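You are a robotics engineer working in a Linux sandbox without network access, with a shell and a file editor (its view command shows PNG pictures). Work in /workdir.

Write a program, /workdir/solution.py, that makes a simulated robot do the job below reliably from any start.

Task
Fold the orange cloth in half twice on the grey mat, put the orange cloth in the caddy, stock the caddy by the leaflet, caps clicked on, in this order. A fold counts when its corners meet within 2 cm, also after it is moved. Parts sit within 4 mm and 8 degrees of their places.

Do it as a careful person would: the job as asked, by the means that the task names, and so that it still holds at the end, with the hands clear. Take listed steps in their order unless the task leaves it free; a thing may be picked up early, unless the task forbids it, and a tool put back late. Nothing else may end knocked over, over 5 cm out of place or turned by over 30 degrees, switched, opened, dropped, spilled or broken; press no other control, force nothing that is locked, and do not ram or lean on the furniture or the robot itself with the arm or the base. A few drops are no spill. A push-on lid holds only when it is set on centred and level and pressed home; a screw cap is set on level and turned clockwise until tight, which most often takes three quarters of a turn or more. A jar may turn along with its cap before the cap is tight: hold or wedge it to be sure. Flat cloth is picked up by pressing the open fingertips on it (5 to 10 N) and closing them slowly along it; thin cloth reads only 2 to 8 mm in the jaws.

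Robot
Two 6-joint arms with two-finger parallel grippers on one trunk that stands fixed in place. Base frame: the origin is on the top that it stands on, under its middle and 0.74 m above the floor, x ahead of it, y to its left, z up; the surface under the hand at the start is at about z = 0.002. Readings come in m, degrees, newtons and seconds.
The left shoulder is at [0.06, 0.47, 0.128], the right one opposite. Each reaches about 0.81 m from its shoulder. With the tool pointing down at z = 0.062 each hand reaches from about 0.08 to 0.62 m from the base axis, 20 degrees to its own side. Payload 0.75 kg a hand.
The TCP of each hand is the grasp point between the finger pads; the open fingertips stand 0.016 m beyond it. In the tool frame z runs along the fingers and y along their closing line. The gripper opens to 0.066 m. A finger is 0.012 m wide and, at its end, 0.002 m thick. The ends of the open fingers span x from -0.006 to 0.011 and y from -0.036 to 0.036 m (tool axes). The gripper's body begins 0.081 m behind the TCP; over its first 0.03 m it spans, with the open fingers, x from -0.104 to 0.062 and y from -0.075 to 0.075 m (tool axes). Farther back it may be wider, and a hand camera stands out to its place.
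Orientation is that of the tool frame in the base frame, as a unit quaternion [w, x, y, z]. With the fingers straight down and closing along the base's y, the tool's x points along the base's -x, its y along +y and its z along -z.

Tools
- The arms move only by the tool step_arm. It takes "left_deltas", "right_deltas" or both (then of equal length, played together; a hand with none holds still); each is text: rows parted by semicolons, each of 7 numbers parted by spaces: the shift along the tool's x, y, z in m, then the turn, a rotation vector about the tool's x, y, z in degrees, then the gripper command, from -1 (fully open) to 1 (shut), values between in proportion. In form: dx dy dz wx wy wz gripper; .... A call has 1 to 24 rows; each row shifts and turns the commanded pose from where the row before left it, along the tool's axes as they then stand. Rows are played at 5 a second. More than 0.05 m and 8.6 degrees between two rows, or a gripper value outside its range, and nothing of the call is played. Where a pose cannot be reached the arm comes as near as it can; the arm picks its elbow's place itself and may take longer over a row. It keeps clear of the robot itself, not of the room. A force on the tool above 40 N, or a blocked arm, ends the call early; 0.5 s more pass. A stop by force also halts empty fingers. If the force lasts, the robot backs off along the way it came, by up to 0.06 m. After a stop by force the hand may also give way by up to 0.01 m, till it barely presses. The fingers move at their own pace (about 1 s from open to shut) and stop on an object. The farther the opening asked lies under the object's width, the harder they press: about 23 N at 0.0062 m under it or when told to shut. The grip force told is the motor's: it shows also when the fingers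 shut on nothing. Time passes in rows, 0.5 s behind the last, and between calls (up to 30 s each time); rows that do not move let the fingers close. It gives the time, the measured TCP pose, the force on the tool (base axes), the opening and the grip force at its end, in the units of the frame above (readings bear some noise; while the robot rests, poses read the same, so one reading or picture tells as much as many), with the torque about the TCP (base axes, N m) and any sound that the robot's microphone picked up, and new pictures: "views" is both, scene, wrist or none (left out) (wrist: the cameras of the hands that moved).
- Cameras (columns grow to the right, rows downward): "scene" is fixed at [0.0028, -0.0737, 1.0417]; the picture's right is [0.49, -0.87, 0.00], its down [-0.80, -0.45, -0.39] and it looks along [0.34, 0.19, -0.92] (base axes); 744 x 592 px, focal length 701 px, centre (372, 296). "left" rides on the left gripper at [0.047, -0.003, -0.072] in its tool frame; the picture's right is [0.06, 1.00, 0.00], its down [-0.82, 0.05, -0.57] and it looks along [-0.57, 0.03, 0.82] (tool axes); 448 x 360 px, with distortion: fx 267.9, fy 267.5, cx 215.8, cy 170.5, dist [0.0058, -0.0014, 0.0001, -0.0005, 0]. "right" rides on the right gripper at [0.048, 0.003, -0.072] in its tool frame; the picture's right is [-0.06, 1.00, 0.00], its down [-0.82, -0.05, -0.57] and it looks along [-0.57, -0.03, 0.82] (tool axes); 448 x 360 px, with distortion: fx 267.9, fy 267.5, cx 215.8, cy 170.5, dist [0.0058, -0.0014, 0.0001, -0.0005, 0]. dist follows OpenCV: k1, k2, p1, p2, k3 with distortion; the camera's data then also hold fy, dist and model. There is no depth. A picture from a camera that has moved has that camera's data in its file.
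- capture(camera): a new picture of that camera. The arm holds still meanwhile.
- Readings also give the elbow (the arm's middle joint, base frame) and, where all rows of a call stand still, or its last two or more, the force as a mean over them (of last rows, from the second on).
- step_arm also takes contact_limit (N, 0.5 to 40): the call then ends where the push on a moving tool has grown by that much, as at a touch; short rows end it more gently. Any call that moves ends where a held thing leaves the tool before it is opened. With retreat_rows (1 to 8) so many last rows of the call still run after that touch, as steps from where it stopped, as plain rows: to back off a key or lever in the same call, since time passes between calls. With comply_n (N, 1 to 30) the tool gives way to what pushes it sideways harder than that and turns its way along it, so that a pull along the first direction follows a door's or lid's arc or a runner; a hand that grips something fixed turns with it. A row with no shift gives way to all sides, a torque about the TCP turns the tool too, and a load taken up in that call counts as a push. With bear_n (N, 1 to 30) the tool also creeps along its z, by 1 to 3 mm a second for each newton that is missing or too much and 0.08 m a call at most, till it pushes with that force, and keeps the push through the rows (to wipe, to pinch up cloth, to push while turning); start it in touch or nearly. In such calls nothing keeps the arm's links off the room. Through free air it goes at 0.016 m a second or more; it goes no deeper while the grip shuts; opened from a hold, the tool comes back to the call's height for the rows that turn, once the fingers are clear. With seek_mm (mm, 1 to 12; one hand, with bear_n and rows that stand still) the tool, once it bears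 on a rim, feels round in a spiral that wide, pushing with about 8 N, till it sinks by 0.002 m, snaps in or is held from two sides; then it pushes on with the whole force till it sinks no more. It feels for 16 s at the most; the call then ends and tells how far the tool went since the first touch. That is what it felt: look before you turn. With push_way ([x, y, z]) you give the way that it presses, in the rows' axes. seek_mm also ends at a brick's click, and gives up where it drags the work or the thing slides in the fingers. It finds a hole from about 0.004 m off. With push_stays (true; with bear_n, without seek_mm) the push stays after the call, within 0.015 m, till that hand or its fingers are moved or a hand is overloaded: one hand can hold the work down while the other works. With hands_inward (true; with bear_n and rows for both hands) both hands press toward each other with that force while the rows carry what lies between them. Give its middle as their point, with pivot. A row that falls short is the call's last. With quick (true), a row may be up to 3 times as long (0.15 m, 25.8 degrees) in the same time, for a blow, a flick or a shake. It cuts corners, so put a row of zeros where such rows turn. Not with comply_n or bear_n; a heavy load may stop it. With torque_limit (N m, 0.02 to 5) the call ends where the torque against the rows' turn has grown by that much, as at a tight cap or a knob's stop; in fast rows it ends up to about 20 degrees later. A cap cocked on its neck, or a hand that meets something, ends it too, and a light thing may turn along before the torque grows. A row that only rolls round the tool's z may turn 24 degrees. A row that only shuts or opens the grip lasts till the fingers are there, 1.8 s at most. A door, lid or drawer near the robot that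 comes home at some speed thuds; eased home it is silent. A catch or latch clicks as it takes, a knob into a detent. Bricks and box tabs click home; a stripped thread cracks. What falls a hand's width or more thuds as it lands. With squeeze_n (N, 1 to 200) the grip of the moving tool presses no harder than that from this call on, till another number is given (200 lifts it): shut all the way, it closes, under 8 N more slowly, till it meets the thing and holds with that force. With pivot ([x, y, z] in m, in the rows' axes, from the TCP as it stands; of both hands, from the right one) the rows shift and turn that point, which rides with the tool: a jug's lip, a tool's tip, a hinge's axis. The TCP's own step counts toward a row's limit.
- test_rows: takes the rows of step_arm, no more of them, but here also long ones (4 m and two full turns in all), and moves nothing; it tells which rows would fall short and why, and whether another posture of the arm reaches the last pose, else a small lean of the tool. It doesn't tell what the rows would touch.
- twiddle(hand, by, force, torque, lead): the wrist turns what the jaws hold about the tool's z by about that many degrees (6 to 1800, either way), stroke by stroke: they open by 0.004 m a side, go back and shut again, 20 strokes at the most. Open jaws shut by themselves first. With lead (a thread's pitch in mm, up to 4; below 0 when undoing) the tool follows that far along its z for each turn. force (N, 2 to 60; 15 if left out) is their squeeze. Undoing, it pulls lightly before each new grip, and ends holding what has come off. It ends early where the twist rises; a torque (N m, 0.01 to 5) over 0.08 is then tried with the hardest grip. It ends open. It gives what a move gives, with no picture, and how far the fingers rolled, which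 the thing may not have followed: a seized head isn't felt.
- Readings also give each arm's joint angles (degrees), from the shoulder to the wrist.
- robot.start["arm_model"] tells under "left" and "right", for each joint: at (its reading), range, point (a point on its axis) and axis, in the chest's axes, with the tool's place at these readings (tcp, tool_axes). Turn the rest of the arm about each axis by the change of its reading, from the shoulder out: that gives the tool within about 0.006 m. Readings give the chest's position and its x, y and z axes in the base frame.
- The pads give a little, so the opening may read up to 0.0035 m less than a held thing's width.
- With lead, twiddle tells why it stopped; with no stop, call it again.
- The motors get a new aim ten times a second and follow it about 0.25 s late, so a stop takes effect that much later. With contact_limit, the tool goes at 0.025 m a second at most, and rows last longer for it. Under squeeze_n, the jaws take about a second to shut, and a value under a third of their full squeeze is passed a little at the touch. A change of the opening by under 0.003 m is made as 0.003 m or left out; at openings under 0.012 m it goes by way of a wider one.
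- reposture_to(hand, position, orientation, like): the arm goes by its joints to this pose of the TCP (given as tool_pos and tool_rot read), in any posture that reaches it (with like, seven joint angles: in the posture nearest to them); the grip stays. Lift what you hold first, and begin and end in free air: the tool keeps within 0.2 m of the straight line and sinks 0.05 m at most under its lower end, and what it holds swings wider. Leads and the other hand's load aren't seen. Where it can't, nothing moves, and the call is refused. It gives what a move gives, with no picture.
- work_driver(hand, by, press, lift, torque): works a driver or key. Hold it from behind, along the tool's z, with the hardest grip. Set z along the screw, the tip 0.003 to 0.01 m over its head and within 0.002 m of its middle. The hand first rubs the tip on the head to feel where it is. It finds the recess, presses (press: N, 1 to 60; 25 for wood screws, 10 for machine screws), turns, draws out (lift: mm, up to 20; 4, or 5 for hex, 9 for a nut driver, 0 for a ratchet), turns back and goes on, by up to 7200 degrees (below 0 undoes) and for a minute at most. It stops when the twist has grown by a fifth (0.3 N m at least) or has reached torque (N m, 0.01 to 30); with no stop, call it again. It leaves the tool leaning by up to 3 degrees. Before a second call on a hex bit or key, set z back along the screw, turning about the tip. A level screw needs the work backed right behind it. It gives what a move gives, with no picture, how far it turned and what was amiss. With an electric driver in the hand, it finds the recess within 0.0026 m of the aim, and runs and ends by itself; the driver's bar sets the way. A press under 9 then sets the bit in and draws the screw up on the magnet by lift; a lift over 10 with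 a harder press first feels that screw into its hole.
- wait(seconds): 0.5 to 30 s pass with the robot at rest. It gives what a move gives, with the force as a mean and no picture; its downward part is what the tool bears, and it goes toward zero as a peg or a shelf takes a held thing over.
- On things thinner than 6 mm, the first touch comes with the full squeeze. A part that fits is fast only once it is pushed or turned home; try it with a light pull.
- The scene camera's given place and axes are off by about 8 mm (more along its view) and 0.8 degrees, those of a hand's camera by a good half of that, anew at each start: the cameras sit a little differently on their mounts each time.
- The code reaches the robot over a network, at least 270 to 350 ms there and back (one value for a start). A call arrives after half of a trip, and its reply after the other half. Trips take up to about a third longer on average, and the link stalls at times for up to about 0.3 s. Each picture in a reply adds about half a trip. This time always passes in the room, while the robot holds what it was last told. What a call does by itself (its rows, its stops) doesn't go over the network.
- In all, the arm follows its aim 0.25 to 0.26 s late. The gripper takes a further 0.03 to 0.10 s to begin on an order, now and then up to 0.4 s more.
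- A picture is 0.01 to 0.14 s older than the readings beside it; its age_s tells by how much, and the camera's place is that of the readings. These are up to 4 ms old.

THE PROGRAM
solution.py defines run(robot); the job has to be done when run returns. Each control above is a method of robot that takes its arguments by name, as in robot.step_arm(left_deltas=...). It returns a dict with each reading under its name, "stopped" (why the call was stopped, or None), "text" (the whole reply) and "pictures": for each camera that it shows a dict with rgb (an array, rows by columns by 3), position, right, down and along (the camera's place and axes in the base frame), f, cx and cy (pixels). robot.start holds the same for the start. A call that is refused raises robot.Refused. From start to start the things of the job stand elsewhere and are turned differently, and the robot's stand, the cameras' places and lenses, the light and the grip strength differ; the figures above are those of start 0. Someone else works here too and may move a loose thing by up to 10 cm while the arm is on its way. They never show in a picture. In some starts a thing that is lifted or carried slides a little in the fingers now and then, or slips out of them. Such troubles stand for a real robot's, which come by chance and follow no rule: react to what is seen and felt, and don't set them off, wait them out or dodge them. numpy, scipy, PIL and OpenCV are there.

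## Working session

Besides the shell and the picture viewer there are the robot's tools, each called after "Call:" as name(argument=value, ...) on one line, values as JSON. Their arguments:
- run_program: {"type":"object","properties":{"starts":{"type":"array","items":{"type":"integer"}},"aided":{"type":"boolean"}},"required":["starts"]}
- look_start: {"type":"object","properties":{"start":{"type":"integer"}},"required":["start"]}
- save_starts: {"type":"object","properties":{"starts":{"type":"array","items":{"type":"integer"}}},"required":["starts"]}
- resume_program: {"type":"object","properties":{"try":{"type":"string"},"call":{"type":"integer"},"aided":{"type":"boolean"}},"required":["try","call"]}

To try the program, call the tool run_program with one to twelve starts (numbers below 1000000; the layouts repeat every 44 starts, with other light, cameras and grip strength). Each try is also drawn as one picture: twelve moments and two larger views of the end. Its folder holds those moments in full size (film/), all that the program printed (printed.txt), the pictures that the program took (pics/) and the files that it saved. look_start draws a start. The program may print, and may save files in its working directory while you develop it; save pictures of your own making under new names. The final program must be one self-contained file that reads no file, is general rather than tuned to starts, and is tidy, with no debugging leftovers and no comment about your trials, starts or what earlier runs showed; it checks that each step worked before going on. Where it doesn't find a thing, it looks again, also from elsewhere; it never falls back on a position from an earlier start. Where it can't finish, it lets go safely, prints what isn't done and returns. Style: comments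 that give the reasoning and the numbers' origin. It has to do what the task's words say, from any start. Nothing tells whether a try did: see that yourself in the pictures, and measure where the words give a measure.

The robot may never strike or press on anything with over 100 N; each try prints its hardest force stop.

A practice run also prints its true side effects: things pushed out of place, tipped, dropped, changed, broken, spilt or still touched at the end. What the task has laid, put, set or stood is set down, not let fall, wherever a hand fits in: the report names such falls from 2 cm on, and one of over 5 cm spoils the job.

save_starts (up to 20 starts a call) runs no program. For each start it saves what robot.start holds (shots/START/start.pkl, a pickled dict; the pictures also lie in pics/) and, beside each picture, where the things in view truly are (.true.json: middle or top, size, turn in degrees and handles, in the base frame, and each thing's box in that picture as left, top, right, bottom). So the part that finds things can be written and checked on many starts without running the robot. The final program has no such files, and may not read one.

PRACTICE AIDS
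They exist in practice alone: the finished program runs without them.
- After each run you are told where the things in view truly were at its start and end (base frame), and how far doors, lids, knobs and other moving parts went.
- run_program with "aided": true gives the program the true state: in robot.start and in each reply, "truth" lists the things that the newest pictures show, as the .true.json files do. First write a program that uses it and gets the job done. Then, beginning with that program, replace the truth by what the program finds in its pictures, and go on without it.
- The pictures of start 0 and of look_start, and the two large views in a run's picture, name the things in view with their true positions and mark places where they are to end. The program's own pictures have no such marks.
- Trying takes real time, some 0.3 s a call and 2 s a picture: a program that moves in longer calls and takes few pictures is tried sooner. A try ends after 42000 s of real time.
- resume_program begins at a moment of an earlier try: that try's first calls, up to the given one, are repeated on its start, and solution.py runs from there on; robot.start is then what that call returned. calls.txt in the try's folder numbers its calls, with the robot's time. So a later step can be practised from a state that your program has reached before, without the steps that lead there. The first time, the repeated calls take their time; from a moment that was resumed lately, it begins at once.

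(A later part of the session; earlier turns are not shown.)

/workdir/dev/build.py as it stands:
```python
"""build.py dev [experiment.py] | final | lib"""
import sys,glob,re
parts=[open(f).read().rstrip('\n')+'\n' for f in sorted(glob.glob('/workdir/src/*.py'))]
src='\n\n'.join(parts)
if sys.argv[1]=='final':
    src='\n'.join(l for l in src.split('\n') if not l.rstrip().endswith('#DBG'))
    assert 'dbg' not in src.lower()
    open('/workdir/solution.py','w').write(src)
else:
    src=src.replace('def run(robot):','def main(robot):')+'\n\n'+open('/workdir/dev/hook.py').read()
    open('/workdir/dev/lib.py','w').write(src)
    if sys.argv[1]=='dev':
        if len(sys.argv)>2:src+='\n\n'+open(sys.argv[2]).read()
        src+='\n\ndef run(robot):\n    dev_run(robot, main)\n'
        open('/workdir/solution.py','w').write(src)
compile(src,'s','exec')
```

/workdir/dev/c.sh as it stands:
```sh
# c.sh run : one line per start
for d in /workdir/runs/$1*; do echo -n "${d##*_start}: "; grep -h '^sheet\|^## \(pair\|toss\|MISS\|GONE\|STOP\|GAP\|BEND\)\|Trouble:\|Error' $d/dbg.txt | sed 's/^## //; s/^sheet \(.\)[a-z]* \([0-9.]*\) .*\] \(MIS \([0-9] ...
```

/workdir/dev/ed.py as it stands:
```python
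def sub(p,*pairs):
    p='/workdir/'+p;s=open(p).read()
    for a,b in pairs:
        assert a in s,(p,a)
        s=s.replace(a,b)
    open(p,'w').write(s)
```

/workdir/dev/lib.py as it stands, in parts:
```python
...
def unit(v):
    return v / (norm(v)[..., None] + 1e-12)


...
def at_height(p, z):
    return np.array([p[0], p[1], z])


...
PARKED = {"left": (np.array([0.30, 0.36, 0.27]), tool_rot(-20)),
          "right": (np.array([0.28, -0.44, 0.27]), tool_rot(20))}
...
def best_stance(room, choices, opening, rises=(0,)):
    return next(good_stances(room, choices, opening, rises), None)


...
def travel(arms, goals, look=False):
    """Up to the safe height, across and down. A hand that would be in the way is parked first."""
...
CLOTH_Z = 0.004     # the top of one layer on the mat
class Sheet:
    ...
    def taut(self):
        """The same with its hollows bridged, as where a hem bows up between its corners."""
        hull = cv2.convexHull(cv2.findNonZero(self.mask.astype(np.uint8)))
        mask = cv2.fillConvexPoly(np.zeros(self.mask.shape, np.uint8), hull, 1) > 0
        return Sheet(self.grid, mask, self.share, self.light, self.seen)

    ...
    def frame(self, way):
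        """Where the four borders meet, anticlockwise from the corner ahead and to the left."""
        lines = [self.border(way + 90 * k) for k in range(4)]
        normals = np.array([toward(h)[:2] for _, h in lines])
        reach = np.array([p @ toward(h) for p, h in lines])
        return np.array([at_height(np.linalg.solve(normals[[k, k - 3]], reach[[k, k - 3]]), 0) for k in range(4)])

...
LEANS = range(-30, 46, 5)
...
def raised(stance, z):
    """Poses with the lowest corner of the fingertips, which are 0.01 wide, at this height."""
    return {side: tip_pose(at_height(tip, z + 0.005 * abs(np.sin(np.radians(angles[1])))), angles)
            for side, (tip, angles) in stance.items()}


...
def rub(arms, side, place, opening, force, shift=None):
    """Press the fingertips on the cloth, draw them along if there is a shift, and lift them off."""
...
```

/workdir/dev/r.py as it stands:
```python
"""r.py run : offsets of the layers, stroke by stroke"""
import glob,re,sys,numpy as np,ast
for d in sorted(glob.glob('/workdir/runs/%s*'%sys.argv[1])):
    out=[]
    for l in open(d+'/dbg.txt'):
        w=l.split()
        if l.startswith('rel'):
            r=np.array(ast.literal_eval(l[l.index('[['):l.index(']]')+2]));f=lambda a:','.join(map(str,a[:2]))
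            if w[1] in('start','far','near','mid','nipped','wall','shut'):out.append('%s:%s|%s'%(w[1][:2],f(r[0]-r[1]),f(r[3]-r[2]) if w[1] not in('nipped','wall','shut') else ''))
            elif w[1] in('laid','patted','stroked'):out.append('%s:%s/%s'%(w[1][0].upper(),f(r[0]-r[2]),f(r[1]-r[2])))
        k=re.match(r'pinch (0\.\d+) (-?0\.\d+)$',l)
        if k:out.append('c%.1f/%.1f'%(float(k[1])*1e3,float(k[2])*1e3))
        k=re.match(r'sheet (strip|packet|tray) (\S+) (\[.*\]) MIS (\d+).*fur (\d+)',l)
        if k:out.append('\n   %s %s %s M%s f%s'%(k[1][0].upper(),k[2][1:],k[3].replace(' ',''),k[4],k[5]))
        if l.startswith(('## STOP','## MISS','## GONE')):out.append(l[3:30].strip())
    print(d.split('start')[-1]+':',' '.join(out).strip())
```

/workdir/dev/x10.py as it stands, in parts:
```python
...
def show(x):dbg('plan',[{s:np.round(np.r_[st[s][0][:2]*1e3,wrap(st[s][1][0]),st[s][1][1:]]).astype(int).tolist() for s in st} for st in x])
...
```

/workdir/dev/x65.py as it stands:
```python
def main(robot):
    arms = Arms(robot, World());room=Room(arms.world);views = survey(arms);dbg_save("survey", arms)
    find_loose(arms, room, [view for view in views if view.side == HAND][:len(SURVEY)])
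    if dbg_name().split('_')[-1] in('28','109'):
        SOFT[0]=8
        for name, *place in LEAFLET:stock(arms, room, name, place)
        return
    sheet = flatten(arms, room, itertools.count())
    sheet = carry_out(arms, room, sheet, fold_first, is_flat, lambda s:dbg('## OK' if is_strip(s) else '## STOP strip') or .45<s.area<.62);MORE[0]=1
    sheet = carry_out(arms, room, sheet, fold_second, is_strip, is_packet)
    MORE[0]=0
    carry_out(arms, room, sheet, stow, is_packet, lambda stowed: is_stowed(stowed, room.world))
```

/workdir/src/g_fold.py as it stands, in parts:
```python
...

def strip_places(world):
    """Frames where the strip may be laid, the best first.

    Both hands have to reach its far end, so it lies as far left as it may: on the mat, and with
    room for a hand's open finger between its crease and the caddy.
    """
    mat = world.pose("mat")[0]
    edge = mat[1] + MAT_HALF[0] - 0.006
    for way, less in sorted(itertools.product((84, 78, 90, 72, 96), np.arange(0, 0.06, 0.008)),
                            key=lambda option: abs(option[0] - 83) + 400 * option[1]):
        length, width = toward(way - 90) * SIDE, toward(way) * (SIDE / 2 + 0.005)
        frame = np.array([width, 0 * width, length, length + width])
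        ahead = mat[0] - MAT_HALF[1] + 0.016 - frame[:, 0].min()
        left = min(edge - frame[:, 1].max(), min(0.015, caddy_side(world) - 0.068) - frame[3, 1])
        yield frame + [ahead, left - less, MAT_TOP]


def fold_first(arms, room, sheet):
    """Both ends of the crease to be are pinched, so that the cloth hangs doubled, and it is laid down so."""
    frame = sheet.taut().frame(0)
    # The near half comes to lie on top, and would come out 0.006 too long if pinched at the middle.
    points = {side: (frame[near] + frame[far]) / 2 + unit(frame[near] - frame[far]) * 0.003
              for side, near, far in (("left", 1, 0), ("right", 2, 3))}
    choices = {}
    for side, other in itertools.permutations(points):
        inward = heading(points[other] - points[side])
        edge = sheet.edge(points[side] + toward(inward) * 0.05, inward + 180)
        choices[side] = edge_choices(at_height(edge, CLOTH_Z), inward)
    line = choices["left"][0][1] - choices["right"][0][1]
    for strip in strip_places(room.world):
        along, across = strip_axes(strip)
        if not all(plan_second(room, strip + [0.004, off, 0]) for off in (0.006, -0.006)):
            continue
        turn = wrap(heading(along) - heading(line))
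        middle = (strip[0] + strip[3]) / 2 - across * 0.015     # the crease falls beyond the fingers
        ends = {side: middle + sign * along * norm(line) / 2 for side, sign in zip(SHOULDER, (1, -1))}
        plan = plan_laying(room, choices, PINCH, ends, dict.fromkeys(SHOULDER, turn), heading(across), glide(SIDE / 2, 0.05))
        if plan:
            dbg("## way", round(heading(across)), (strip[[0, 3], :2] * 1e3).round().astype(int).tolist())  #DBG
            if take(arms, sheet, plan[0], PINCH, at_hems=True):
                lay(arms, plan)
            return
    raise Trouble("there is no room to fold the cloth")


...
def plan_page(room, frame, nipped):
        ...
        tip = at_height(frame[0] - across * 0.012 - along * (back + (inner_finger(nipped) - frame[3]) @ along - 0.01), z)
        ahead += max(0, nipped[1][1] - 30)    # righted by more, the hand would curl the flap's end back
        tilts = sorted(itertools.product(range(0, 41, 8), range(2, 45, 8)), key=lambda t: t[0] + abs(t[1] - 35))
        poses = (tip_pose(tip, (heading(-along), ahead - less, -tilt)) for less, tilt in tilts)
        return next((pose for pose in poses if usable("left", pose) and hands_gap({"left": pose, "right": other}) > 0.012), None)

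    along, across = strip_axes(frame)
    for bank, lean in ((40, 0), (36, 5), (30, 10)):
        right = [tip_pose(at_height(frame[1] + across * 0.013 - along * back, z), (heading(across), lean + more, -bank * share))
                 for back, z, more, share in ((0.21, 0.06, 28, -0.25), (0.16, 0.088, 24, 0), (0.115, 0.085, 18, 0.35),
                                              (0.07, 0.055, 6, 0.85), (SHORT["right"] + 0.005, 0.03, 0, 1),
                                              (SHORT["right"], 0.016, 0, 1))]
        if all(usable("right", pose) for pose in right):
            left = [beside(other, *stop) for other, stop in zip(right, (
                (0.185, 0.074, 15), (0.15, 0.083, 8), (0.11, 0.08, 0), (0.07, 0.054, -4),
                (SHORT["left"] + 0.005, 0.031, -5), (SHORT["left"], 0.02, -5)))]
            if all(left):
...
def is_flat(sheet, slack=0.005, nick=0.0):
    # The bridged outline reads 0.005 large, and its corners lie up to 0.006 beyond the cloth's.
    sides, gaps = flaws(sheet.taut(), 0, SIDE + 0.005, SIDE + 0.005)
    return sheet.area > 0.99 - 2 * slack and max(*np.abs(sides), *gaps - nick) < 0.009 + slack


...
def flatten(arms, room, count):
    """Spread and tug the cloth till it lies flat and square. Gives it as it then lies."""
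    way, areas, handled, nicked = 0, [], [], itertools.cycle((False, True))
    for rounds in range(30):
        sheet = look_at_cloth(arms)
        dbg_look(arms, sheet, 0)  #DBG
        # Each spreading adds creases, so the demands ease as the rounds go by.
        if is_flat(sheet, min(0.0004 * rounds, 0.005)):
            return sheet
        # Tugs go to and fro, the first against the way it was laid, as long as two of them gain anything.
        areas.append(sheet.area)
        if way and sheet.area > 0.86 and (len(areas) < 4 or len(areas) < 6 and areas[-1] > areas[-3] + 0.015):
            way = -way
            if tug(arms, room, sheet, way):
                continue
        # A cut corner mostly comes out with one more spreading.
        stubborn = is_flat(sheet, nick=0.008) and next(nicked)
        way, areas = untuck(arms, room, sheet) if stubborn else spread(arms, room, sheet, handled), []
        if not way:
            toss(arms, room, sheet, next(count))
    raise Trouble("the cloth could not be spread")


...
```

View /workdir/dev/v/a.png

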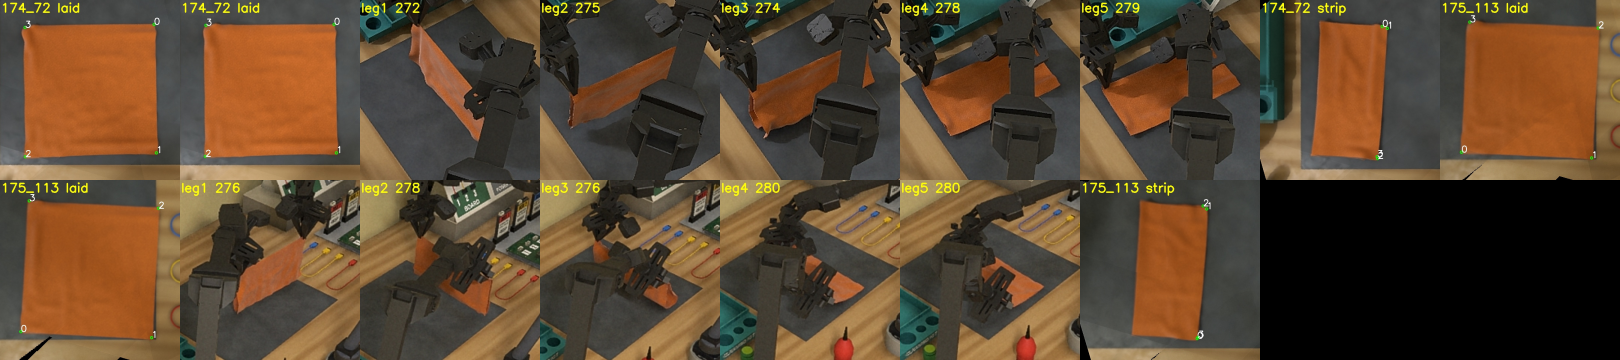

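```bash
cd /workdir; cat > /tmp/e.py <<'EOF'
import sys;sys.path.insert(0,'dev')
from ed import sub
sub('src/g_fold.py',
('would come out 0.006 too long if pinched at the middle.','would come out 0.004 too long if pinched at the middle.'),
('unit(frame[near] - frame[far]) * 0.003','unit(frame[near] - frame[far]) * 0.002'),
('frame[1] + across * 0.013 - along * back','frame[1] + across * 0.015 - along * back'),
('''def strip_places(''','''def press_corner(arms, room, sheet):
    """Pat the far left corner flat, from the inside outward. It ends at the bottom, where a curl would not show."""
    corner, near, _, right = sheet.taut().frame(0)
    ways = unit(np.array([right, near]) - corner)
    stance = best_stance(room, {"left": [(0, at_height(corner + 0.016 * ways.sum(0), CLOTH_Z), (yaw, lean, 0))
                                         for yaw in range(0, 360, 15) for lean in LEANS]}, 0.012, (0, 0.05))
    if stance:
        travel(arms, {"right": PARKED["right"], **raised(stance, 0.05)})
        for insets in ((0.026, 0.026), (0.01, 0.026), (0.026, 0.01), (0.01, 0.01)):
            rub(arms, "left", (corner + insets @ ways, stance["left"][1]), 0.012, 8)


def strip_places('''),
('''    way, areas, handled, nicked = 0, [], [], itertools.cycle((False, True))
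''','''    way, areas, handled, nicked, pressed = 0, [], [], itertools.cycle((False, True)), False
'''),
('''        # Each spreading adds creases, so the demands ease as the rounds go by.
        if is_flat(sheet, min(0.0004 * rounds, 0.005)):
            return sheet
''','''        if pressed and is_flat(sheet):
            return sheet
        # Each spreading adds creases, so the demands ease as the rounds go by.
        pressed = is_flat(sheet, min(0.0004 * rounds, 0.005))
        if pressed:
            press_corner(arms, room, sheet)
            continue
'''))
EOF
python /tmp/e.py; python dev/build.py dev dev/x65.py
```

```text
(no output)
```

Call:
run_program(starts=[132,133,134,135,136,137,138,139,140,141,142,144], aided=true)

```text
start 132: the program ran to its end; ended at 624 s after 229 calls; force stops 0; side effects: none; picture: runs/176_start132/film.png
truly, at the start (base frame, m): orange cloth middle [0.381, -0.173, 0.019], its own corners [[0.276, -0.209, 0.003], [0.348, -0.218, 0.003], [0.462, -0.253, 0.005], [0.412, -0.032, 0.004]], 42% lying open; grey mat top [0.375, -0.195, 0.002], turned -90.0 degrees; caddy top [0.446, 0.15, 0.004], turned -90.0 degrees; white spray bottle middle [0.246, 0.084, 0.048], turned -31.0 degrees; red air blower middle [0.496, 0.309, 0.059], turned -15.0 degrees; yellow swab tube middle [0.184, 0.092, 0.039], turned -4.0 degrees; green putty pot middle [0.306, 0.296, 0.022], turned 154.0 degrees; blue bottle cap middle [0.372, 0.416, 0.015], turned -125.0 degrees; black tube cap middle [0.277, 0.429, 0.009], turned 158.0 degrees; green pot lid middle [0.203, 0.375, 0.008], turned 68.0 degrees; leaflet middle [0.644, 0.235, 0.133], turned -90.0 degrees; teal cleaning caddy middle [0.415, 0.15, 0.017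], turned -90.0 degrees
truly, at the end (base frame, m): orange cloth middle [0.274, -0.069, 0.007], its own corners [[0.197, -0.126, 0.004], [0.208, -0.123, 0.01], [0.202, -0.128, 0.003], [0.207, -0.127, 0.006]], 26% lying open; grey mat top [0.375, -0.195, 0.002], turned -90.0 degrees; caddy top [0.446, 0.15, 0.004], turned -90.0 degrees; white spray bottle middle [0.246, 0.084, 0.048], turned -31.0 degrees; red air blower middle [0.496, 0.309, 0.059], turned -15.0 degrees; yellow swab tube middle [0.184, 0.092, 0.039], turned -4.0 degrees; green putty pot middle [0.306, 0.296, 0.022], turned 154.0 degrees; blue bottle cap middle [0.372, 0.416, 0.015], turned -125.0 degrees; black tube cap middle [0.277, 0.429, 0.009], turned 158.0 degrees; green pot lid middle [0.203, 0.375, 0.008], turned 68.0 degrees; teal cleaning caddy middle [0.415, 0.15, 0.017], turned -90.0 degrees; leaflet middle [0.644, 0.235, 0.133], turned -90.0 degrees
<run_path>.Trouble: the cloth does not lie as it should

start 133: the program ran to its end; ended at 529 s after 209 calls; force stops 0; side effects: none; picture: runs/176_start133/film.png
truly, at the start (base frame, m): orange cloth middle [0.406, -0.093, 0.021], its own corners [[0.305, -0.051, 0.013], [0.358, -0.102, 0.003], [0.484, -0.205, 0.005], [0.478, 0.008, 0.005]], 36% lying open; grey mat top [0.375, -0.045, 0.002], turned -90.0 degrees; caddy top [0.422, 0.25, 0.005], turned 178.0 degrees; white spray bottle middle [0.216, 0.284, 0.048], turned -82.0 degrees; red air blower middle [0.239, 0.215, 0.059], turned -22.0 degrees; yellow swab tube middle [0.275, 0.441, 0.039], turned 132.0 degrees; green putty pot middle [0.213, 0.407, 0.022], turned -35.0 degrees; blue bottle cap middle [0.427, 0.448, 0.015], turned 16.0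 degrees; black tube cap middle [0.36, 0.459, 0.009], turned 120.0 degrees; green pot lid middle [0.258, 0.507, 0.008], turned -57.0 degrees; blue data plug middle [0.403, -0.445, 0.004], turned 90.0 degrees; yellow data plug middle [0.354, -0.445, 0.004], turned 90.0 degrees; blue data plug middle [0.451, -0.445, 0.004], turned 90.0 degrees; blue data lead middle [0.427, -0.353, 0.002]; yellow data lead middle [0.33, -0.353, 0.002]; red data plug middle [0.209, -0.445, 0.004], turned 90.0 degrees
truly, at the end (base frame, m): orange cloth middle [0.426, 0.264, 0.009], its own corners [[0.371, 0.185, 0.012], [0.374, 0.196, 0.013], [0.372, 0.194, 0.018], [0.373, 0.184, 0.007]], 26% lying open; grey mat top [0.375, -0.045, 0.002], turned -90.0 degrees; caddy top [0.422, 0.25, 0.005], turned 178.0 degrees; white spray bottle middle [0.216, 0.284, 0.048], turned -82.0 degrees; red air blower middle [0.239, 0.215, 0.059], turned -22.0 degrees; yellow swab tube middle [0.275, 0.441, 0.039], turned 132.0 degrees; green putty pot middle [0.213, 0.407, 0.022], turned -35.0 degrees; blue bottle cap middle [0.427, 0.448, 0.015], turned 16.0 degrees; black tube cap middle [0.36, 0.459, 0.009], turned 120.0 degrees; green pot lid middle [0.258, 0.507, 0.008], turned -57.0 degrees; teal cleaning caddy middle [0.423, 0.281, 0.018], turned 178.0 degrees; yellow data plug middle [0.306, -0.445, 0.004], turned 90.0 degrees; red data plug middle [0.257, -0.445, 0.004], turned 90.0 degrees; yellow data plug middle [0.354, -0.445, 0.004], turned 90.0 degrees; leaflet middle [0.644, 0.407, 0.133], turned -90.0 degrees; yellow data lead middle [0.33, -0.353, 0.002]

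start 134: the program ran to its end; ended at 491 s after 193 calls; force stops 0; side effects: none; picture: runs/176_start134/film.png
truly, at the start (base frame, m): orange cloth middle [0.379, -0.15, 0.021], its own corners [[0.29, -0.101, 0.022], [0.33, -0.17, 0.003], [0.401, -0.257, 0.003], [0.48, -0.06, 0.021]], 28% lying open; grey mat top [0.375, -0.145, 0.002], turned -90.0 degrees; caddy top [0.424, 0.152, 0.005], turned -180.0 degrees; white spray bottle middle [0.282, 0.415, 0.048], turned -4.0 degrees; red air blower middle [0.268, 0.318, 0.059], turned -8.0 degrees; yellow swab tube middle [0.219, 0.145, 0.039], turned -26.0 degrees; green putty pot middle [0.115, 0.179, 0.022], turned -58.0 degrees; blue bottle cap middle [0.449, 0.357, 0.015], turned -175.0 degrees; black tube cap middle [0.487, 0.46, 0.009], turned 41.0 degrees; green pot lid middle [0.197, 0.28, 0.008], turned 8.0 degrees; teal cleaning caddy middle [0.424, 0.183, 0.018], turned -180.0 degrees; leaflet middle [0.643, 0.285, 0.133], turned -90.0 degrees
truly, at the end (base frame, m): orange cloth middle [0.426, 0.164, 0.009], its own corners [[0.379, 0.082, 0.013], [0.374, 0.089, 0.019], [0.386, 0.088, 0.019], [0.38, 0.082, 0.011]], 26% lying open; grey mat top [0.375, -0.145, 0.002], turned -90.0 degrees; caddy top [0.424, 0.152, 0.005], turned -180.0 degrees; white spray bottle middle [0.282, 0.415, 0.048], turned -4.0 degrees; red air blower middle [0.268, 0.318, 0.059], turned -8.0 degrees; yellow swab tube middle [0.219, 0.145, 0.039], turned -26.0 degrees; green putty pot middle [0.115, 0.179, 0.022], turned -58.0 degrees; blue bottle cap middle [0.449, 0.357, 0.015], turned -175.0 degrees; black tube cap middle [0.487, 0.46, 0.009], turned 41.0 degrees; green pot lid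 middle [0.197, 0.28, 0.008], turned 8.0 degrees; teal cleaning caddy middle [0.424, 0.183, 0.018], turned -180.0 degrees; leaflet middle [0.643, 0.285, 0.133], turned -90.0 degrees; yellow data lead middle [0.33, -0.453, 0.002]; red data lead middle [0.233, -0.453, 0.002]; yellow data plug middle [0.306, -0.545, 0.004], turned 90.0 degrees; red data plug middle [0.257, -0.545, 0.004], turned 90.0 degrees

start 135: the program ran to its end; ended at 501 s after 200 calls; force stops 0; side effects: none; picture: runs/176_start135/film.png
truly, at the start (base frame, m): orange cloth middle [0.403, -0.126, 0.019], its own corners [[0.294, -0.099, 0.003], [0.356, -0.157, 0.003], [0.468, -0.224, 0.005], [0.468, -0.012, 0.004]], 37% lying open; grey mat top [0.375, -0.145, 0.002], turned -90.0 degrees; caddy top [0.446, 0.2, 0.004], turned -90.0 degrees; white spray bottle middle [0.4, 0.433, 0.048], turned 146.0 degrees; red air blower middle [0.142, 0.165, 0.059], turned -32.0 degrees; yellow swab tube middle [0.227, 0.153, 0.039], turned -153.0 degrees; green putty pot middle [0.025, 0.302, 0.022], turned -145.0 degrees; blue bottle cap middle [0.314, 0.337, 0.015], turned 52.0 degrees; black tube cap middle [0.206, 0.402, 0.009], turned -45.0 degrees; green pot lid middle [0.246, 0.295, 0.008], turned -62.0 degrees; teal cleaning caddy middle [0.415, 0.2, 0.017], turned -90.0 degrees; leaflet middle [0.644, 0.285, 0.133], turned -90.0 degrees
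truly, at the end (base frame, m): orange cloth middle [0.446, 0.213, 0.009], its own corners [[0.39, 0.144, 0.006], [0.389, 0.139, 0.013], [0.387, 0.137, 0.016], [0.395, 0.143, 0.005]], 26% lying open; grey mat top [0.375, -0.145, 0.002], turned -90.0 degrees; caddy top [0.446, 0.2, 0.004], turned -90.0 degrees; white spray bottle middle [0.4, 0.433, 0.048], turned 146.0 degrees; red air blower middle [0.142, 0.165, 0.059], turned -32.0 degrees; yellow swab tube middle [0.227, 0.153, 0.039], turned -153.0 degrees; green putty pot middle [0.025, 0.302, 0.022], turned -145.0 degrees; blue bottle cap middle [0.314, 0.337, 0.015], turned 52.0 degrees; black tube cap middle [0.206, 0.402, 0.009], turned -45.0 degrees; green pot lid middle [0.246, 0.295, 0.008], turned -62.0 degrees; leaflet middle [0.644, 0.285, 0.133], turned -90.0 degrees; teal cleaning caddy middle [0.415, 0.2, 0.017], turned -90.0 degrees; yellow data lead middle [0.33, -0.453, 0.002]; red data lead middle [0.233, -0.453, 0.002]; yellow data plug middle [0.306, -0.545, 0.004], turned 90.0 degrees; yellow data plug middle [0.354, -0.545, 0.004], turned 90.0 degrees

start 136: the program ran to its end; ended at 556 s after 216 calls; force stops 0; side effects: none; picture: runs/176_start136/film.png
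truly, at the start (base frame, m): orange cloth middle [0.421, -0.166, 0.018], its own corners [[0.313, -0.2, 0.003], [0.39, -0.211, 0.003], [0.506, -0.233, 0.003], [0.436, -0.023, 0.004]], 40% lying open; caddy top [0.446, 0.2, 0.004], turned -90.0 degrees; white spray bottle middle [0.43, 0.342, 0.048], turned -5.0 degrees; red air blower middle [0.281, 0.463, 0.059], turned -89.0 degrees; yellow swab tube middle [0.181, 0.332, 0.039], turned 141.0 degrees; green putty pot middle [0.23, 0.213, 0.022], turned 122.0 degrees; blue bottle cap middle [0.486, 0.443, 0.015], turned 138.0 degrees; black tube cap middle [0.367, 0.422, 0.009], turned -102.0 degrees; green pot lid middle [0.192, 0.132, 0.008], turned 9.0 degrees; teal cleaning caddy middle [0.415, 0.2, 0.017], turned -90.0 degrees; leaflet middle [0.644, 0.285, 0.133], turned -90.0 degrees
truly, at the end (base frame, m): orange cloth middle [0.449, 0.215, 0.008], its own corners [[0.405, 0.132, 0.013], [0.41, 0.131, 0.013], [0.4, 0.136, 0.005], [0.398, 0.137, 0.008]], 26% lying open; grey mat top [0.375, -0.145, 0.002], turned -90.0 degrees; caddy top [0.446, 0.2, 0.004], turned -90.0 degrees; white spray bottle middle [0.43, 0.342, 0.048], turned -5.0 degrees; red air blower middle [0.281, 0.463, 0.059], turned -89.0 degrees; yellow swab tube middle [0.181, 0.332, 0.039], turned 141.0 degrees; blue bottle cap middle [0.486, 0.443, 0.015], turned 138.0 degrees; black tube cap middle [0.367, 0.422, 0.009], turned -102.0 degrees; green pot lid middle [0.192, 0.132, 0.008], turned 9.0 degrees; leaflet middle [0.644, 0.285, 0.133], turned -90.0 degrees; teal cleaning caddy middle [0.415, 0.2, 0.017], turned -90.0 degrees; red data lead middle [0.233, -0.453, 0.002]; yellow data lead middle [0.33, -0.453, 0.002];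 red data plug middle [0.257, -0.545, 0.004], turned 90.0 degrees; yellow data plug middle [0.306, -0.545, 0.004], turned 90.0 degrees; red data plug middle [0.209, -0.545, 0.004], turned 90.0 degrees

start 137: the program ran to its end; ended at 560 s after 229 calls; force stops 0; side effects: none; picture: runs/176_start137/film.png
truly, at the start (base frame, m): orange cloth middle [0.409, -0.186, 0.019], its own corners [[0.304, -0.223, 0.003], [0.385, -0.245, 0.003], [0.477, -0.261, 0.003], [0.405, -0.045, 0.004]], 36% lying open; grey mat top [0.375, -0.195, 0.002], turned -90.0 degrees; caddy top [0.446, 0.15, 0.004], turned -90.0 degrees; white spray bottle middle [0.244, 0.242, 0.048], turned 36.0 degrees; red air blower middle [0.126, 0.255, 0.059], turned 9.0 degrees; yellow swab tube middle [0.368, 0.372, 0.039], turned 106.0 degrees; green putty pot middle [0.124, -0.021, 0.022], turned -134.0 degrees; blue bottle cap middle [0.388, 0.309, 0.015], turned 91.0 degrees; black tube cap middle [0.239, 0.339, 0.009], turned 135.0 degrees; green pot lid middle [0.335, 0.313, 0.008], turned 176.0 degrees; teal cleaning caddy middle [0.415, 0.15, 0.017], turned -90.0 degrees; leaflet middle [0.644, 0.235, 0.133], turned -90.0 degrees
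truly, at the end (base frame, m): orange cloth middle [0.45, 0.166, 0.008], its own corners [[0.398, 0.089, 0.011], [0.411, 0.098, 0.012], [0.399, 0.088, 0.005], [0.398, 0.088, 0.007]], 26% lying open; grey mat top [0.375, -0.195, 0.002], turned -90.0 degrees; caddy top [0.446, 0.15, 0.004], turned -90.0 degrees; white spray bottle middle [0.244, 0.242, 0.048], turned 36.0 degrees; red air blower middle [0.126, 0.255, 0.059], turned 9.0 degrees; yellow swab tube middle [0.368, 0.372, 0.039], turned 106.0 degrees; green putty pot middle [0.122, -0.021, 0.022], turned -134.0 degrees; blue bottle cap middle [0.388, 0.309, 0.015], turned 91.0 degrees; black tube cap middle [0.239, 0.339, 0.009], turned 135.0 degrees; green pot lid middle [0.335, 0.313, 0.008], turned 176.0 degrees; leaflet middle [0.644, 0.235, 0.133], turned -90.0 degrees; teal cleaning caddy middle [0.415, 0.15, 0.017], turned -90.0 degrees; red data lead middle [0.233, -0.503, 0.002]; yellow data lead middle [0.33, -0.503, 0.002]; yellow data plug middle [0.306, -0.595, 0.004], turned 90.0 degrees; blue data lead middle [0.427, -0.503, 0.002]

start 138: the program ran to its end; ended at 589 s after 218 calls; force stops 0; side effects: none; picture: runs/176_start138/film.png
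truly, at the start (base frame, m): orange cloth middle [0.42, -0.181, 0.022], its own corners [[0.317, -0.162, 0.005], [0.371, -0.217, 0.003], [0.516, -0.264, 0.003], [0.473, -0.078, 0.012]], 29% lying open; grey mat top [0.375, -0.145, 0.002], turned -90.0 degrees; caddy top [0.446, 0.2, 0.004], turned -90.0 degrees; white spray bottle middle [0.336, 0.458, 0.048], turned -20.0 degrees; red air blower middle [0.099, 0.003, 0.059], turned 16.0 degrees; yellow swab tube middle [0.244, 0.17, 0.039], turned -6.0 degrees; green putty pot middle [0.26, 0.397, 0.022], turned -80.0 degrees; blue bottle cap middle [0.395, 0.348, 0.015], turned -147.0 degrees; black tube cap middle [0.32, 0.375, 0.009], turned 156.0 degrees; green pot lid middle [0.157, 0.254, 0.008], turned 107.0 degrees; teal cleaning caddy middle [0.415, 0.2, 0.017], turned -90.0 degrees; leaflet middle [0.644, 0.285, 0.133], turned -90.0 degrees
truly, at the end (base frame, m): orange cloth middle [0.447, 0.216, 0.009], its own corners [[0.392, 0.145, 0.008], [0.395, 0.145, 0.008], [0.383, 0.145, 0.009], [0.393, 0.142, 0.016]], 25% lying open; grey mat top [0.375, -0.145, 0.002], turned -90.0 degrees; caddy top [0.446, 0.2, 0.004], turned -90.0 degrees; white spray bottle middle [0.336, 0.458, 0.048], turned -20.0 degrees; red air blower middle [0.099, 0.003, 0.059], turned 16.0 degrees; yellow swab tube middle [0.244, 0.17, 0.039], turned -6.0 degrees; green putty pot middle [0.26, 0.397, 0.022], turned -80.0 degrees; blue bottle cap middle [0.395, 0.348, 0.015], turned -147.0 degrees; black tube cap middle [0.32, 0.375, 0.009], turned 156.0 degrees; green pot lid middle [0.157, 0.254, 0.008], turned 107.0 degrees; leaflet middle [0.644, 0.285, 0.133], turned -90.0 degrees; teal cleaning caddy middle [0.415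, 0.2, 0.017], turned -90.0 degrees; yellow data lead middle [0.33, -0.453, 0.002]; red data lead middle [0.233, -0.453, 0.002]; yellow data plug middle [0.306, -0.545, 0.004], turned 90.0 degrees; yellow data plug middle [0.354, -0.545, 0.004], turned 90.0 degrees

start 139: the program ran to its end; ended at 536 s after 212 calls; force stops 0; side effects: none; picture: runs/176_start139/film.png
truly, at the start (base frame, m): orange cloth middle [0.429, -0.137, 0.02], its own corners [[0.321, -0.098, 0.007], [0.382, -0.161, 0.003], [0.505, -0.222, 0.003], [0.495, -0.025, 0.004]], 34% lying open; grey mat top [0.375, -0.195, 0.002], turned -90.0 degrees; caddy top [0.446, 0.15, 0.004], turned -90.0 degrees; white spray bottle middle [0.321, 0.346, 0.048], turned 127.0 degrees; red air blower middle [0.127, 0.036, 0.059], turned -154.0 degrees; yellow swab tube middle [0.129, 0.275, 0.039], turned 77.0 degrees; green putty pot middle [0.221, 0.163, 0.022], turned 175.0 degrees; blue bottle cap middle [0.509, 0.346, 0.015], turned 110.0 degrees; black tube cap middle [0.422, 0.383, 0.009], turned -136.0 degrees; green pot lid middle [0.205, 0.223, 0.008], turned -173.0 degrees; teal cleaning caddy middle [0.415, 0.15, 0.017], turned -90.0 degrees; leaflet middle [0.644, 0.235, 0.133], turned -90.0 degrees
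truly, at the end (base frame, m): orange cloth middle [0.446, 0.17, 0.009], its own corners [[0.383, 0.1, 0.007], [0.395, 0.107, 0.013], [0.395, 0.096, 0.005], [0.393, 0.096, 0.011]], 26% lying open; caddy top [0.446, 0.15, 0.004], turned -90.0 degrees; white spray bottle middle [0.321, 0.346, 0.048], turned 127.0 degrees; red air blower middle [0.127, 0.036, 0.059], turned -154.0 degrees; yellow swab tube middle [0.129, 0.275, 0.039], turned 77.0 degrees; green putty pot middle [0.221, 0.163, 0.022], turned 175.0 degrees; blue bottle cap middle [0.509, 0.346, 0.015], turned 110.0 degrees; black tube cap middle [0.422, 0.383, 0.009], turned -136.0 degrees; green pot lid middle [0.205, 0.223, 0.008], turned -173.0 degrees; leaflet middle [0.644, 0.235, 0.133], turned -90.0 degrees; teal cleaning caddy middle [0.415, 0.15, 0.017], turned -90.0 degrees; yellow data lead middle [0.33, -0.503, 0.002]; red data lead middle [0.233, -0.503, 0.002]; blue data lead middle [0.427, -0.503, 0.002]; yellow data plug middle [0.306, -0.595, 0.004], turned 90.0 degrees; yellow data plug middle [0.354, -0.595, 0.004], turned 90.0 degrees

start 140: the program ran to its end; ended at 555 s after 222 calls; force stops 0; side effects: none; picture: runs/176_start140/film.png
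truly, at the start (base frame, m): orange cloth middle [0.424, -0.127, 0.02], its own corners [[0.327, -0.078, 0.004], [0.379, -0.151, 0.003], [0.483, -0.235, 0.007], [0.49, -0.015, 0.004]], 37% lying open; grey mat top [0.375, -0.095, 0.002], turned -90.0 degrees; caddy top [0.446, 0.25, 0.004], turned -90.0 degrees; white spray bottle middle [0.117, 0.15, 0.048], turned 85.0 degrees; red air blower middle [0.337, 0.418, 0.059], turned -103.0 degrees; yellow swab tube middle [0.229, 0.344, 0.039], turned -78.0 degrees; green putty pot middle [0.199, 0.255, 0.022], turned 10.0 degrees; blue bottle cap middle [0.462, 0.497, 0.015], turned -143.0 degrees; black tube cap middle [0.47, 0.409, 0.009], turned 55.0 degrees; green pot lid middle [0.038, 0.28, 0.008], turned 52.0 degrees; teal cleaning caddy middle [0.415, 0.25, 0.017], turned -90.0 degrees; leaflet middle [0.644, 0.335, 0.133], turned -90.0 degrees
truly, at the end (base frame, m): orange cloth middle [0.451, 0.261, 0.008], its own corners [[0.403, 0.18, 0.006], [0.393, 0.19, 0.013], [0.401, 0.183, 0.011], [0.405, 0.179, 0.005]], 26% lying open; grey mat top [0.375, -0.095, 0.002], turned -90.0 degrees; caddy top [0.446, 0.25, 0.004], turned -90.0 degrees; white spray bottle middle [0.117, 0.15, 0.048], turned 85.0 degrees; red air blower middle [0.337, 0.418, 0.059], turned -103.0 degrees; yellow swab tube middle [0.229, 0.344, 0.039], turned -78.0 degrees; green putty pot middle [0.199, 0.255, 0.022], turned 10.0 degrees; blue bottle cap middle [0.462, 0.497, 0.015], turned -143.0 degrees; black tube cap middle [0.47, 0.409, 0.009], turned 55.0 degrees; green pot lid middle [0.038, 0.28, 0.008], turned 52.0 degrees; teal cleaning caddy middle [0.415, 0.25, 0.017], turned -90.0 degrees; leaflet middle [0.644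, 0.335, 0.133], turned -90.0 degrees; red data plug middle [0.257, -0.495, 0.004], turned 90.0 degrees; yellow data plug middle [0.306, -0.495, 0.004], turned 90.0 degrees; red data lead middle [0.233, -0.403, 0.002]; yellow data lead middle [0.33, -0.403, 0.002]

start 141: the program ran to its end; ended at 595 s after 235 calls; force stops 0; side effects: none; picture: runs/176_start141/film.png
truly, at the start (base frame, m): orange cloth middle [0.41, -0.216, 0.02], its own corners [[0.303, -0.185, 0.003], [0.367, -0.243, 0.003], [0.485, -0.309, 0.005], [0.464, -0.093, 0.004]], 38% lying open; grey mat top [0.375, -0.145, 0.002], turned -90.0 degrees; caddy top [0.446, 0.2, 0.004], turned -90.0 degrees; white spray bottle middle [0.407, 0.355, 0.048], turned -136.0 degrees; red air blower middle [0.172, 0.272, 0.059], turned 99.0 degrees; yellow swab tube middle [0.353, 0.356, 0.039], turned -154.0 degrees; green putty pot middle [0.201, 0.131, 0.022], turned -79.0 degrees; blue bottle cap middle [0.465, 0.422, 0.015], turned 59.0 degrees; black tube cap middle [0.233, 0.351, 0.009], turned -37.0 degrees; green pot lid middle [0.399, 0.429, 0.008], turned 110.0 degrees; teal cleaning caddy middle [0.415, 0.2, 0.017], turned -90.0 degrees; leaflet middle [0.65, 0.284, 0.133], turned -90.0 degrees
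truly, at the end (base frame, m): orange cloth middle [0.444, 0.216, 0.008], its own corners [[0.388, 0.142, 0.008], [0.387, 0.142, 0.009], [0.387, 0.141, 0.016], [0.396, 0.141, 0.019]], 26% lying open; grey mat top [0.375, -0.145, 0.002], turned -90.0 degrees; caddy top [0.446, 0.2, 0.004], turned -90.0 degrees; white spray bottle middle [0.407, 0.355, 0.048], turned -136.0 degrees; red air blower middle [0.172, 0.272, 0.059], turned 99.0 degrees; yellow swab tube middle [0.353, 0.356, 0.039], turned -154.0 degrees; green putty pot middle [0.201, 0.131, 0.022], turned -79.0 degrees; blue bottle cap middle [0.465, 0.422, 0.015], turned 59.0 degrees; black tube cap middle [0.233, 0.351, 0.009], turned -37.0 degrees; green pot lid middle [0.399, 0.429, 0.008], turned 110.0 degrees; leaflet middle [0.65, 0.284, 0.133], turned -90.0 degrees; teal cleaning caddy middle [0.415, 0.2, 0.017], turned -90.0 degrees; red data lead middle [0.233, -0.453, 0.002]; yellow data lead middle [0.33, -0.453, 0.002]; red data plug middle [0.257, -0.545, 0.004], turned 90.0 degrees; yellow data plug middle [0.306, -0.545, 0.004], turned 90.0 degrees

start 142: the program ran to its end; ended at 546 s after 220 calls; force stops 0; side effects: none; picture: runs/176_start142/film.png
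truly, at the start (base frame, m): orange cloth middle [0.404, -0.106, 0.019], its own corners [[0.293, -0.09, 0.003], [0.357, -0.139, 0.003], [0.496, -0.185, 0.005], [0.439, 0.023, 0.004]], 40% lying open; caddy top [0.446, 0.2, 0.004], turned -90.0 degrees; white spray bottle middle [0.247, 0.123, 0.048], turned -156.0 degrees; red air blower middle [0.387, 0.364, 0.059], turned 163.0 degrees; yellow swab tube middle [0.295, 0.338, 0.039], turned 134.0 degrees; green putty pot middle [0.183, 0.157, 0.022], turned 73.0 degrees; blue bottle cap middle [0.509, 0.375, 0.015], turned 149.0 degrees; black tube cap middle [0.5, 0.456, 0.009], turned 145.0 degrees; green pot lid middle [0.119, 0.289, 0.008], turned -73.0 degrees; teal cleaning caddy middle [0.415, 0.2, 0.017], turned -90.0 degrees; leaflet middle [0.644, 0.285, 0.133], turned -90.0 degrees
truly, at the end (base frame, m): orange cloth middle [0.445, 0.222, 0.008], its own corners [[0.383, 0.151, 0.007], [0.386, 0.15, 0.009], [0.391, 0.151, 0.012], [0.385, 0.148, 0.005]], 26% lying open; grey mat top [0.375, -0.145, 0.002], turned -90.0 degrees; caddy top [0.446, 0.2, 0.004], turned -90.0 degrees; white spray bottle middle [0.247, 0.123, 0.048], turned -156.0 degrees; red air blower middle [0.387, 0.364, 0.059], turned 163.0 degrees; yellow swab tube middle [0.295, 0.338, 0.039], turned 134.0 degrees; green putty pot middle [0.183, 0.157, 0.022], turned 73.0 degrees; blue bottle cap middle [0.509, 0.375, 0.015], turned 149.0 degrees; black tube cap middle [0.5, 0.456, 0.009], turned 145.0 degrees; green pot lid middle [0.119, 0.289, 0.008], turned -73.0 degrees; leaflet middle [0.644, 0.285, 0.133], turned -90.0 degrees; teal cleaning caddy middle [0.415, 0.2, 0.017], turned -90.0 degrees; red data lead middle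 [0.233, -0.453, 0.002]; yellow data lead middle [0.33, -0.453, 0.002]; red data plug middle [0.257, -0.545, 0.004], turned 90.0 degrees; yellow data plug middle [0.306, -0.545, 0.004], turned 90.0 degrees

start 144: the program ran to its end; ended at 592 s after 239 calls; force stops 0; side effects: none; picture: runs/176_start144/film.png
truly, at the start (base frame, m): orange cloth middle [0.424, -0.208, 0.021], its own corners [[0.34, -0.151, 0.019], [0.372, -0.226, 0.003], [0.445, -0.31, 0.004], [0.482, -0.122, 0.003]], 26% lying open; grey mat top [0.375, -0.145, 0.002], turned -90.0 degrees; caddy top [0.446, 0.2, 0.004], turned -90.0 degrees; white spray bottle middle [0.341, 0.369, 0.048], turned -8.0 degrees; red air blower middle [0.231, 0.41, 0.059], turned -104.0 degrees; yellow swab tube middle [0.161, 0.14, 0.039], turned 145.0 degrees; green putty pot middle [0.129, 0.253, 0.022], turned -52.0 degrees; blue bottle cap middle [0.439, 0.372, 0.015], turned -76.0 degrees; black tube cap middle [0.331, 0.432, 0.009], turned 43.0 degrees; green pot lid middle [0.438, 0.433, 0.008], turned 174.0 degrees; leaflet middle [0.644, 0.285, 0.133], turned -90.0 degrees; teal cleaning caddy middle [0.415, 0.2, 0.017], turned -90.0 degrees
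truly, at the end (base frame, m): orange cloth middle [0.443, 0.223, 0.008], its own corners [[0.381, 0.153, 0.005], [0.382, 0.155, 0.007], [0.382, 0.155, 0.01], [0.389, 0.149, 0.018]], 26% lying open; grey mat top [0.375, -0.145, 0.002], turned -90.0 degrees; caddy top [0.446, 0.2, 0.004], turned -90.0 degrees; white spray bottle middle [0.341, 0.369, 0.048], turned -8.0 degrees; red air blower middle [0.231, 0.41, 0.059], turned -104.0 degrees; yellow swab tube middle [0.161, 0.14, 0.039], turned 145.0 degrees; green putty pot middle [0.129, 0.253, 0.022], turned -52.0 degrees; blue bottle cap middle [0.439, 0.372, 0.015], turned -76.0 degrees; black tube cap middle [0.331, 0.432, 0.009], turned 43.0 degrees; green pot lid middle [0.438, 0.433, 0.008], turned 174.0 degrees; leaflet middle [0.644, 0.285, 0.133], turned -90.0 degrees; teal cleaning caddy middle [0.415, 0.2, 0.017], turned -90.0 degrees; yellow data lead middle [0.33, -0.453, 0.002]; red data lead middle [0.233, -0.453, 0.002]; yellow data plug middle [0.306, -0.545, 0.004], turned 90.0 degrees; yellow data plug middle [0.354, -0.545, 0.004], turned 90.0 degrees
```

```bash
cd /workdir; python dev/r.py 176; bash dev/c.sh 176 | cut -c1-200
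```

```text
132: S .531 [141,284,147,284][1,4,9,1] M7 f0 st:6,3|-4,5 ni:6,3| wa:9,6| c2.3/2.3 sh:7,4| L:-2,-4/-7,6 P:-2,-5/-6,6 
   P .277 [141,146,146,149][1,4,6,3] M12 f857
133: S .535 [142,285,148,279][3,3,6,1] M15 f0 st:11,-6|2,-3 ni:6,-5| wa:-1,-7| c2.3/2.3 sh:-5,-6| L:-8,12/-3,9 P:-7,12/-2,8 S:-6,12/-2,2 S:-6,12/-2,1 S:-5,11/-3,0 
   P .271 [146,139,150,140][2,2,5,6] M13 f3 
   T .261 [152,138,136,140][12,2,1,3] M14 f0
134: S .533 [141,284,147,282][1,3,9,1] M10 f0 st:8,-6|3,0 ni:8,-6| wa:0,-9| c2.3/2.6 sh:1,-2| L:-5,-2/-1,7 P:-5,-3/0,6 
   P .272 [143,142,145,145][3,7,5,4] M10 f35 
   T .261 [146,145,137,139][5,5,4,7] M12 f0
135: S .541 [143,285,149,284][1,2,12,3] M12 f0 st:0,-12|2,-5 ni:1,-12| wa:2,-12| c2.5/2.5 sh:-5,-10| L:1,14/11,15 P:5,11/12,15 S:7,5/11,3 S:7,1/10,-3 
   P .277 [150,137,146,152][3,0,7,2] M15 f0 
   T .271 [145,143,143,146][7,2,6,4] M14 f0
136: S .539 [141,283,148,287][2,3,5,2] M8 f0 st:7,-3|-2,0 ni:6,-3| wa:6,-2| c2.4/2.6 sh:4,-1| L:6,13/5,16 P:5,12/6,16 S:5,12/7,14 S:7,8/7,10 S:8,8/8,10 S:8,8/8,10 
   P .276 [149,144,143,142][2,7,4,3] M15 f0 
   T .261 [152,139,136,140][4,6,1,11] M14 f0
137: S .529 [139,286,144,283][3,2,3,1] M18 f0 st:10,16|2,6 ni:10,16| wa:16,7| c2.2/2.7 sh:14,12| L:0,13/-9,29 P:0,13/-9,29 S:1,8/-9,20 S:2,4/-9,16 S:2,2/-8,13 S:2,1/-7,12 
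   P .266 [142,139,144,144][2,1,4,3] M16 f0 
   T .260 [147,142,138,140][3,6,2,10] M17 f0
138: S .534 [140,284,148,284][2,4,4,2] M9 f0 st:2,3|-3,9 ni:2,4| wa:7,0| c2.2/2.5 sh:5,1| L:1,-2/3,8 P:2,-1/5,8 
   P .270 [141,141,145,145][3,3,5,3] M12 f0 
   T .265 [144,149,141,139][6,6,6,12] M12 f0
139: S .542 [144,289,146,285][3,10,4,1] M16 f0 st:12,9|5,9 ni:12,8| wa:13,7| c2.2/2.5 sh:11,10| L:6,20/-6,28 P:6,19/-7,27 S:2,-1/-5,13 S:-1,-11/-6,2 
   P .281 [145,149,149,144][2,5,9,3] M14 f0 
   T .264 [147,152,136,139][6,8,6,10] M15 f0
140: S .532 [141,285,147,280][1,4,8,1] M9 f0 st:9,-4|-1,-3 ni:-7,2| wa:9,-19| c2.3/2.3 sh:-7,-4| L:-10,5/0,12 P:-10,5/1,12 S:-11,2/-1,3 S:-9,0/-1,1 S:-9,-3/-1,-1 S:-9,-3/-1,-2 
   P .272 [145,137,148,146][2,2,5,3] M11 f0 
   T .270 [146,147,141,142][6,8,4,3] M18 f0
141: S .536 [140,285,147,284][2,6,5,0] M7 f0 st:4,5|0,8 ni:3,5| wa:9,1| c2.4/2.4 sh:5,3| L:6,12/6,20 P:8,11/7,18 S:8,7/7,10 S:8,4/7,7 S:8,3/7,7 
   P .265 [142,140,143,144][0,1,5,4] M15 f0 
   T .261 [146,142,138,139][2,4,1,5] M13 f0
142: S .531 [141,283,146,282][2,3,6,1] M13 f46 st:6,-5|4,-3 ni:-1,-4| wa:4,-6| c2.3/2.5 sh:0,-2| L:5,10/6,13 P:5,10/6,13 S:6,3/7,6 S:7,2/9,4 S:7,2/8,4 S:7,2/8,4 
   P .270 [146,143,141,142][2,4,4,2] M9 f0 
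   T .258 [144,141,139,138][5,3,4,2] M9 f0
144: S .536 [141,284,147,287][0,2,5,2] M4 f0 st:2,0|-1,4 ni:1,1| wa:7,-4| c2.3/2.6 sh:3,-1| L:1,10/3,15 P:2,9/6,13 S:1,5/9,10 S:1,4/8,8 S:1,4/8,8 S:2,4/8,7 
   P .271 [147,137,144,146][0,2,3,3] M14 f0 
   T .260 [148,140,137,140][3,8,1,3] M15 f0
132: l.433 P134b 3-0 l.961 l1.023 l1.029 l1.033 P133b 3-0 l.954 l1.010 l1.012 s.531(7) p.277(12) <run_path>.Trouble: the cloth does not lie as it should 
133: l.372 P174f 3-2 l.929 l1.012 l1.011 s.535(15) p.271(13) t.261(14) 
134: l.293 P181f 3-2 l.959 l1.016 l1.021 l1.020 s.533(10) p.272(10) t.261(12) 
135: l.389 P203f 3-2 l.950 l1.019 l1.018 s.541(12) p.277(15) t.271(14) 
136: l.422 P136b 3-0 l.975 l1.019 l1.019 s.539(8) p.276(15) t.261(14) 
137: l.370 P133b 3-0 l.936 l1.003 l1.015 l1.015 s.529(18) p.266(16) t.260(17) 
138: l.301 P181b 0-2 l.434 P149f 0~-1 l.948 l.998 l1.009 l1.015 l1.016 s.534(9) p.270(12) t.265(12) 
139: l.354 P190b 3-0 l.942 l1.017 l1.023 l1.023 s.542(16) p.281(14) t.264(15) 
140: l.379 P158f 3-2 l.934 l1.015 l1.015 s.532(9) p.272(11) t.270(18) 
141: l.395 P177b 0-2 l.435 P244f 0~-1 l.960 l1.015 l1.016 s.536(7) p.265(15) t.261(13) 
142: l.400 P175f 3-2 l.910 l1.010 l1.010 s.531(13) p.270(9) t.258(9) 
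144: l.281 P266b 0-2 l.421 P182f 0-1 l1.017 l1.030 l1.026 s.536(4) p.271(14) t.260(15) 
```

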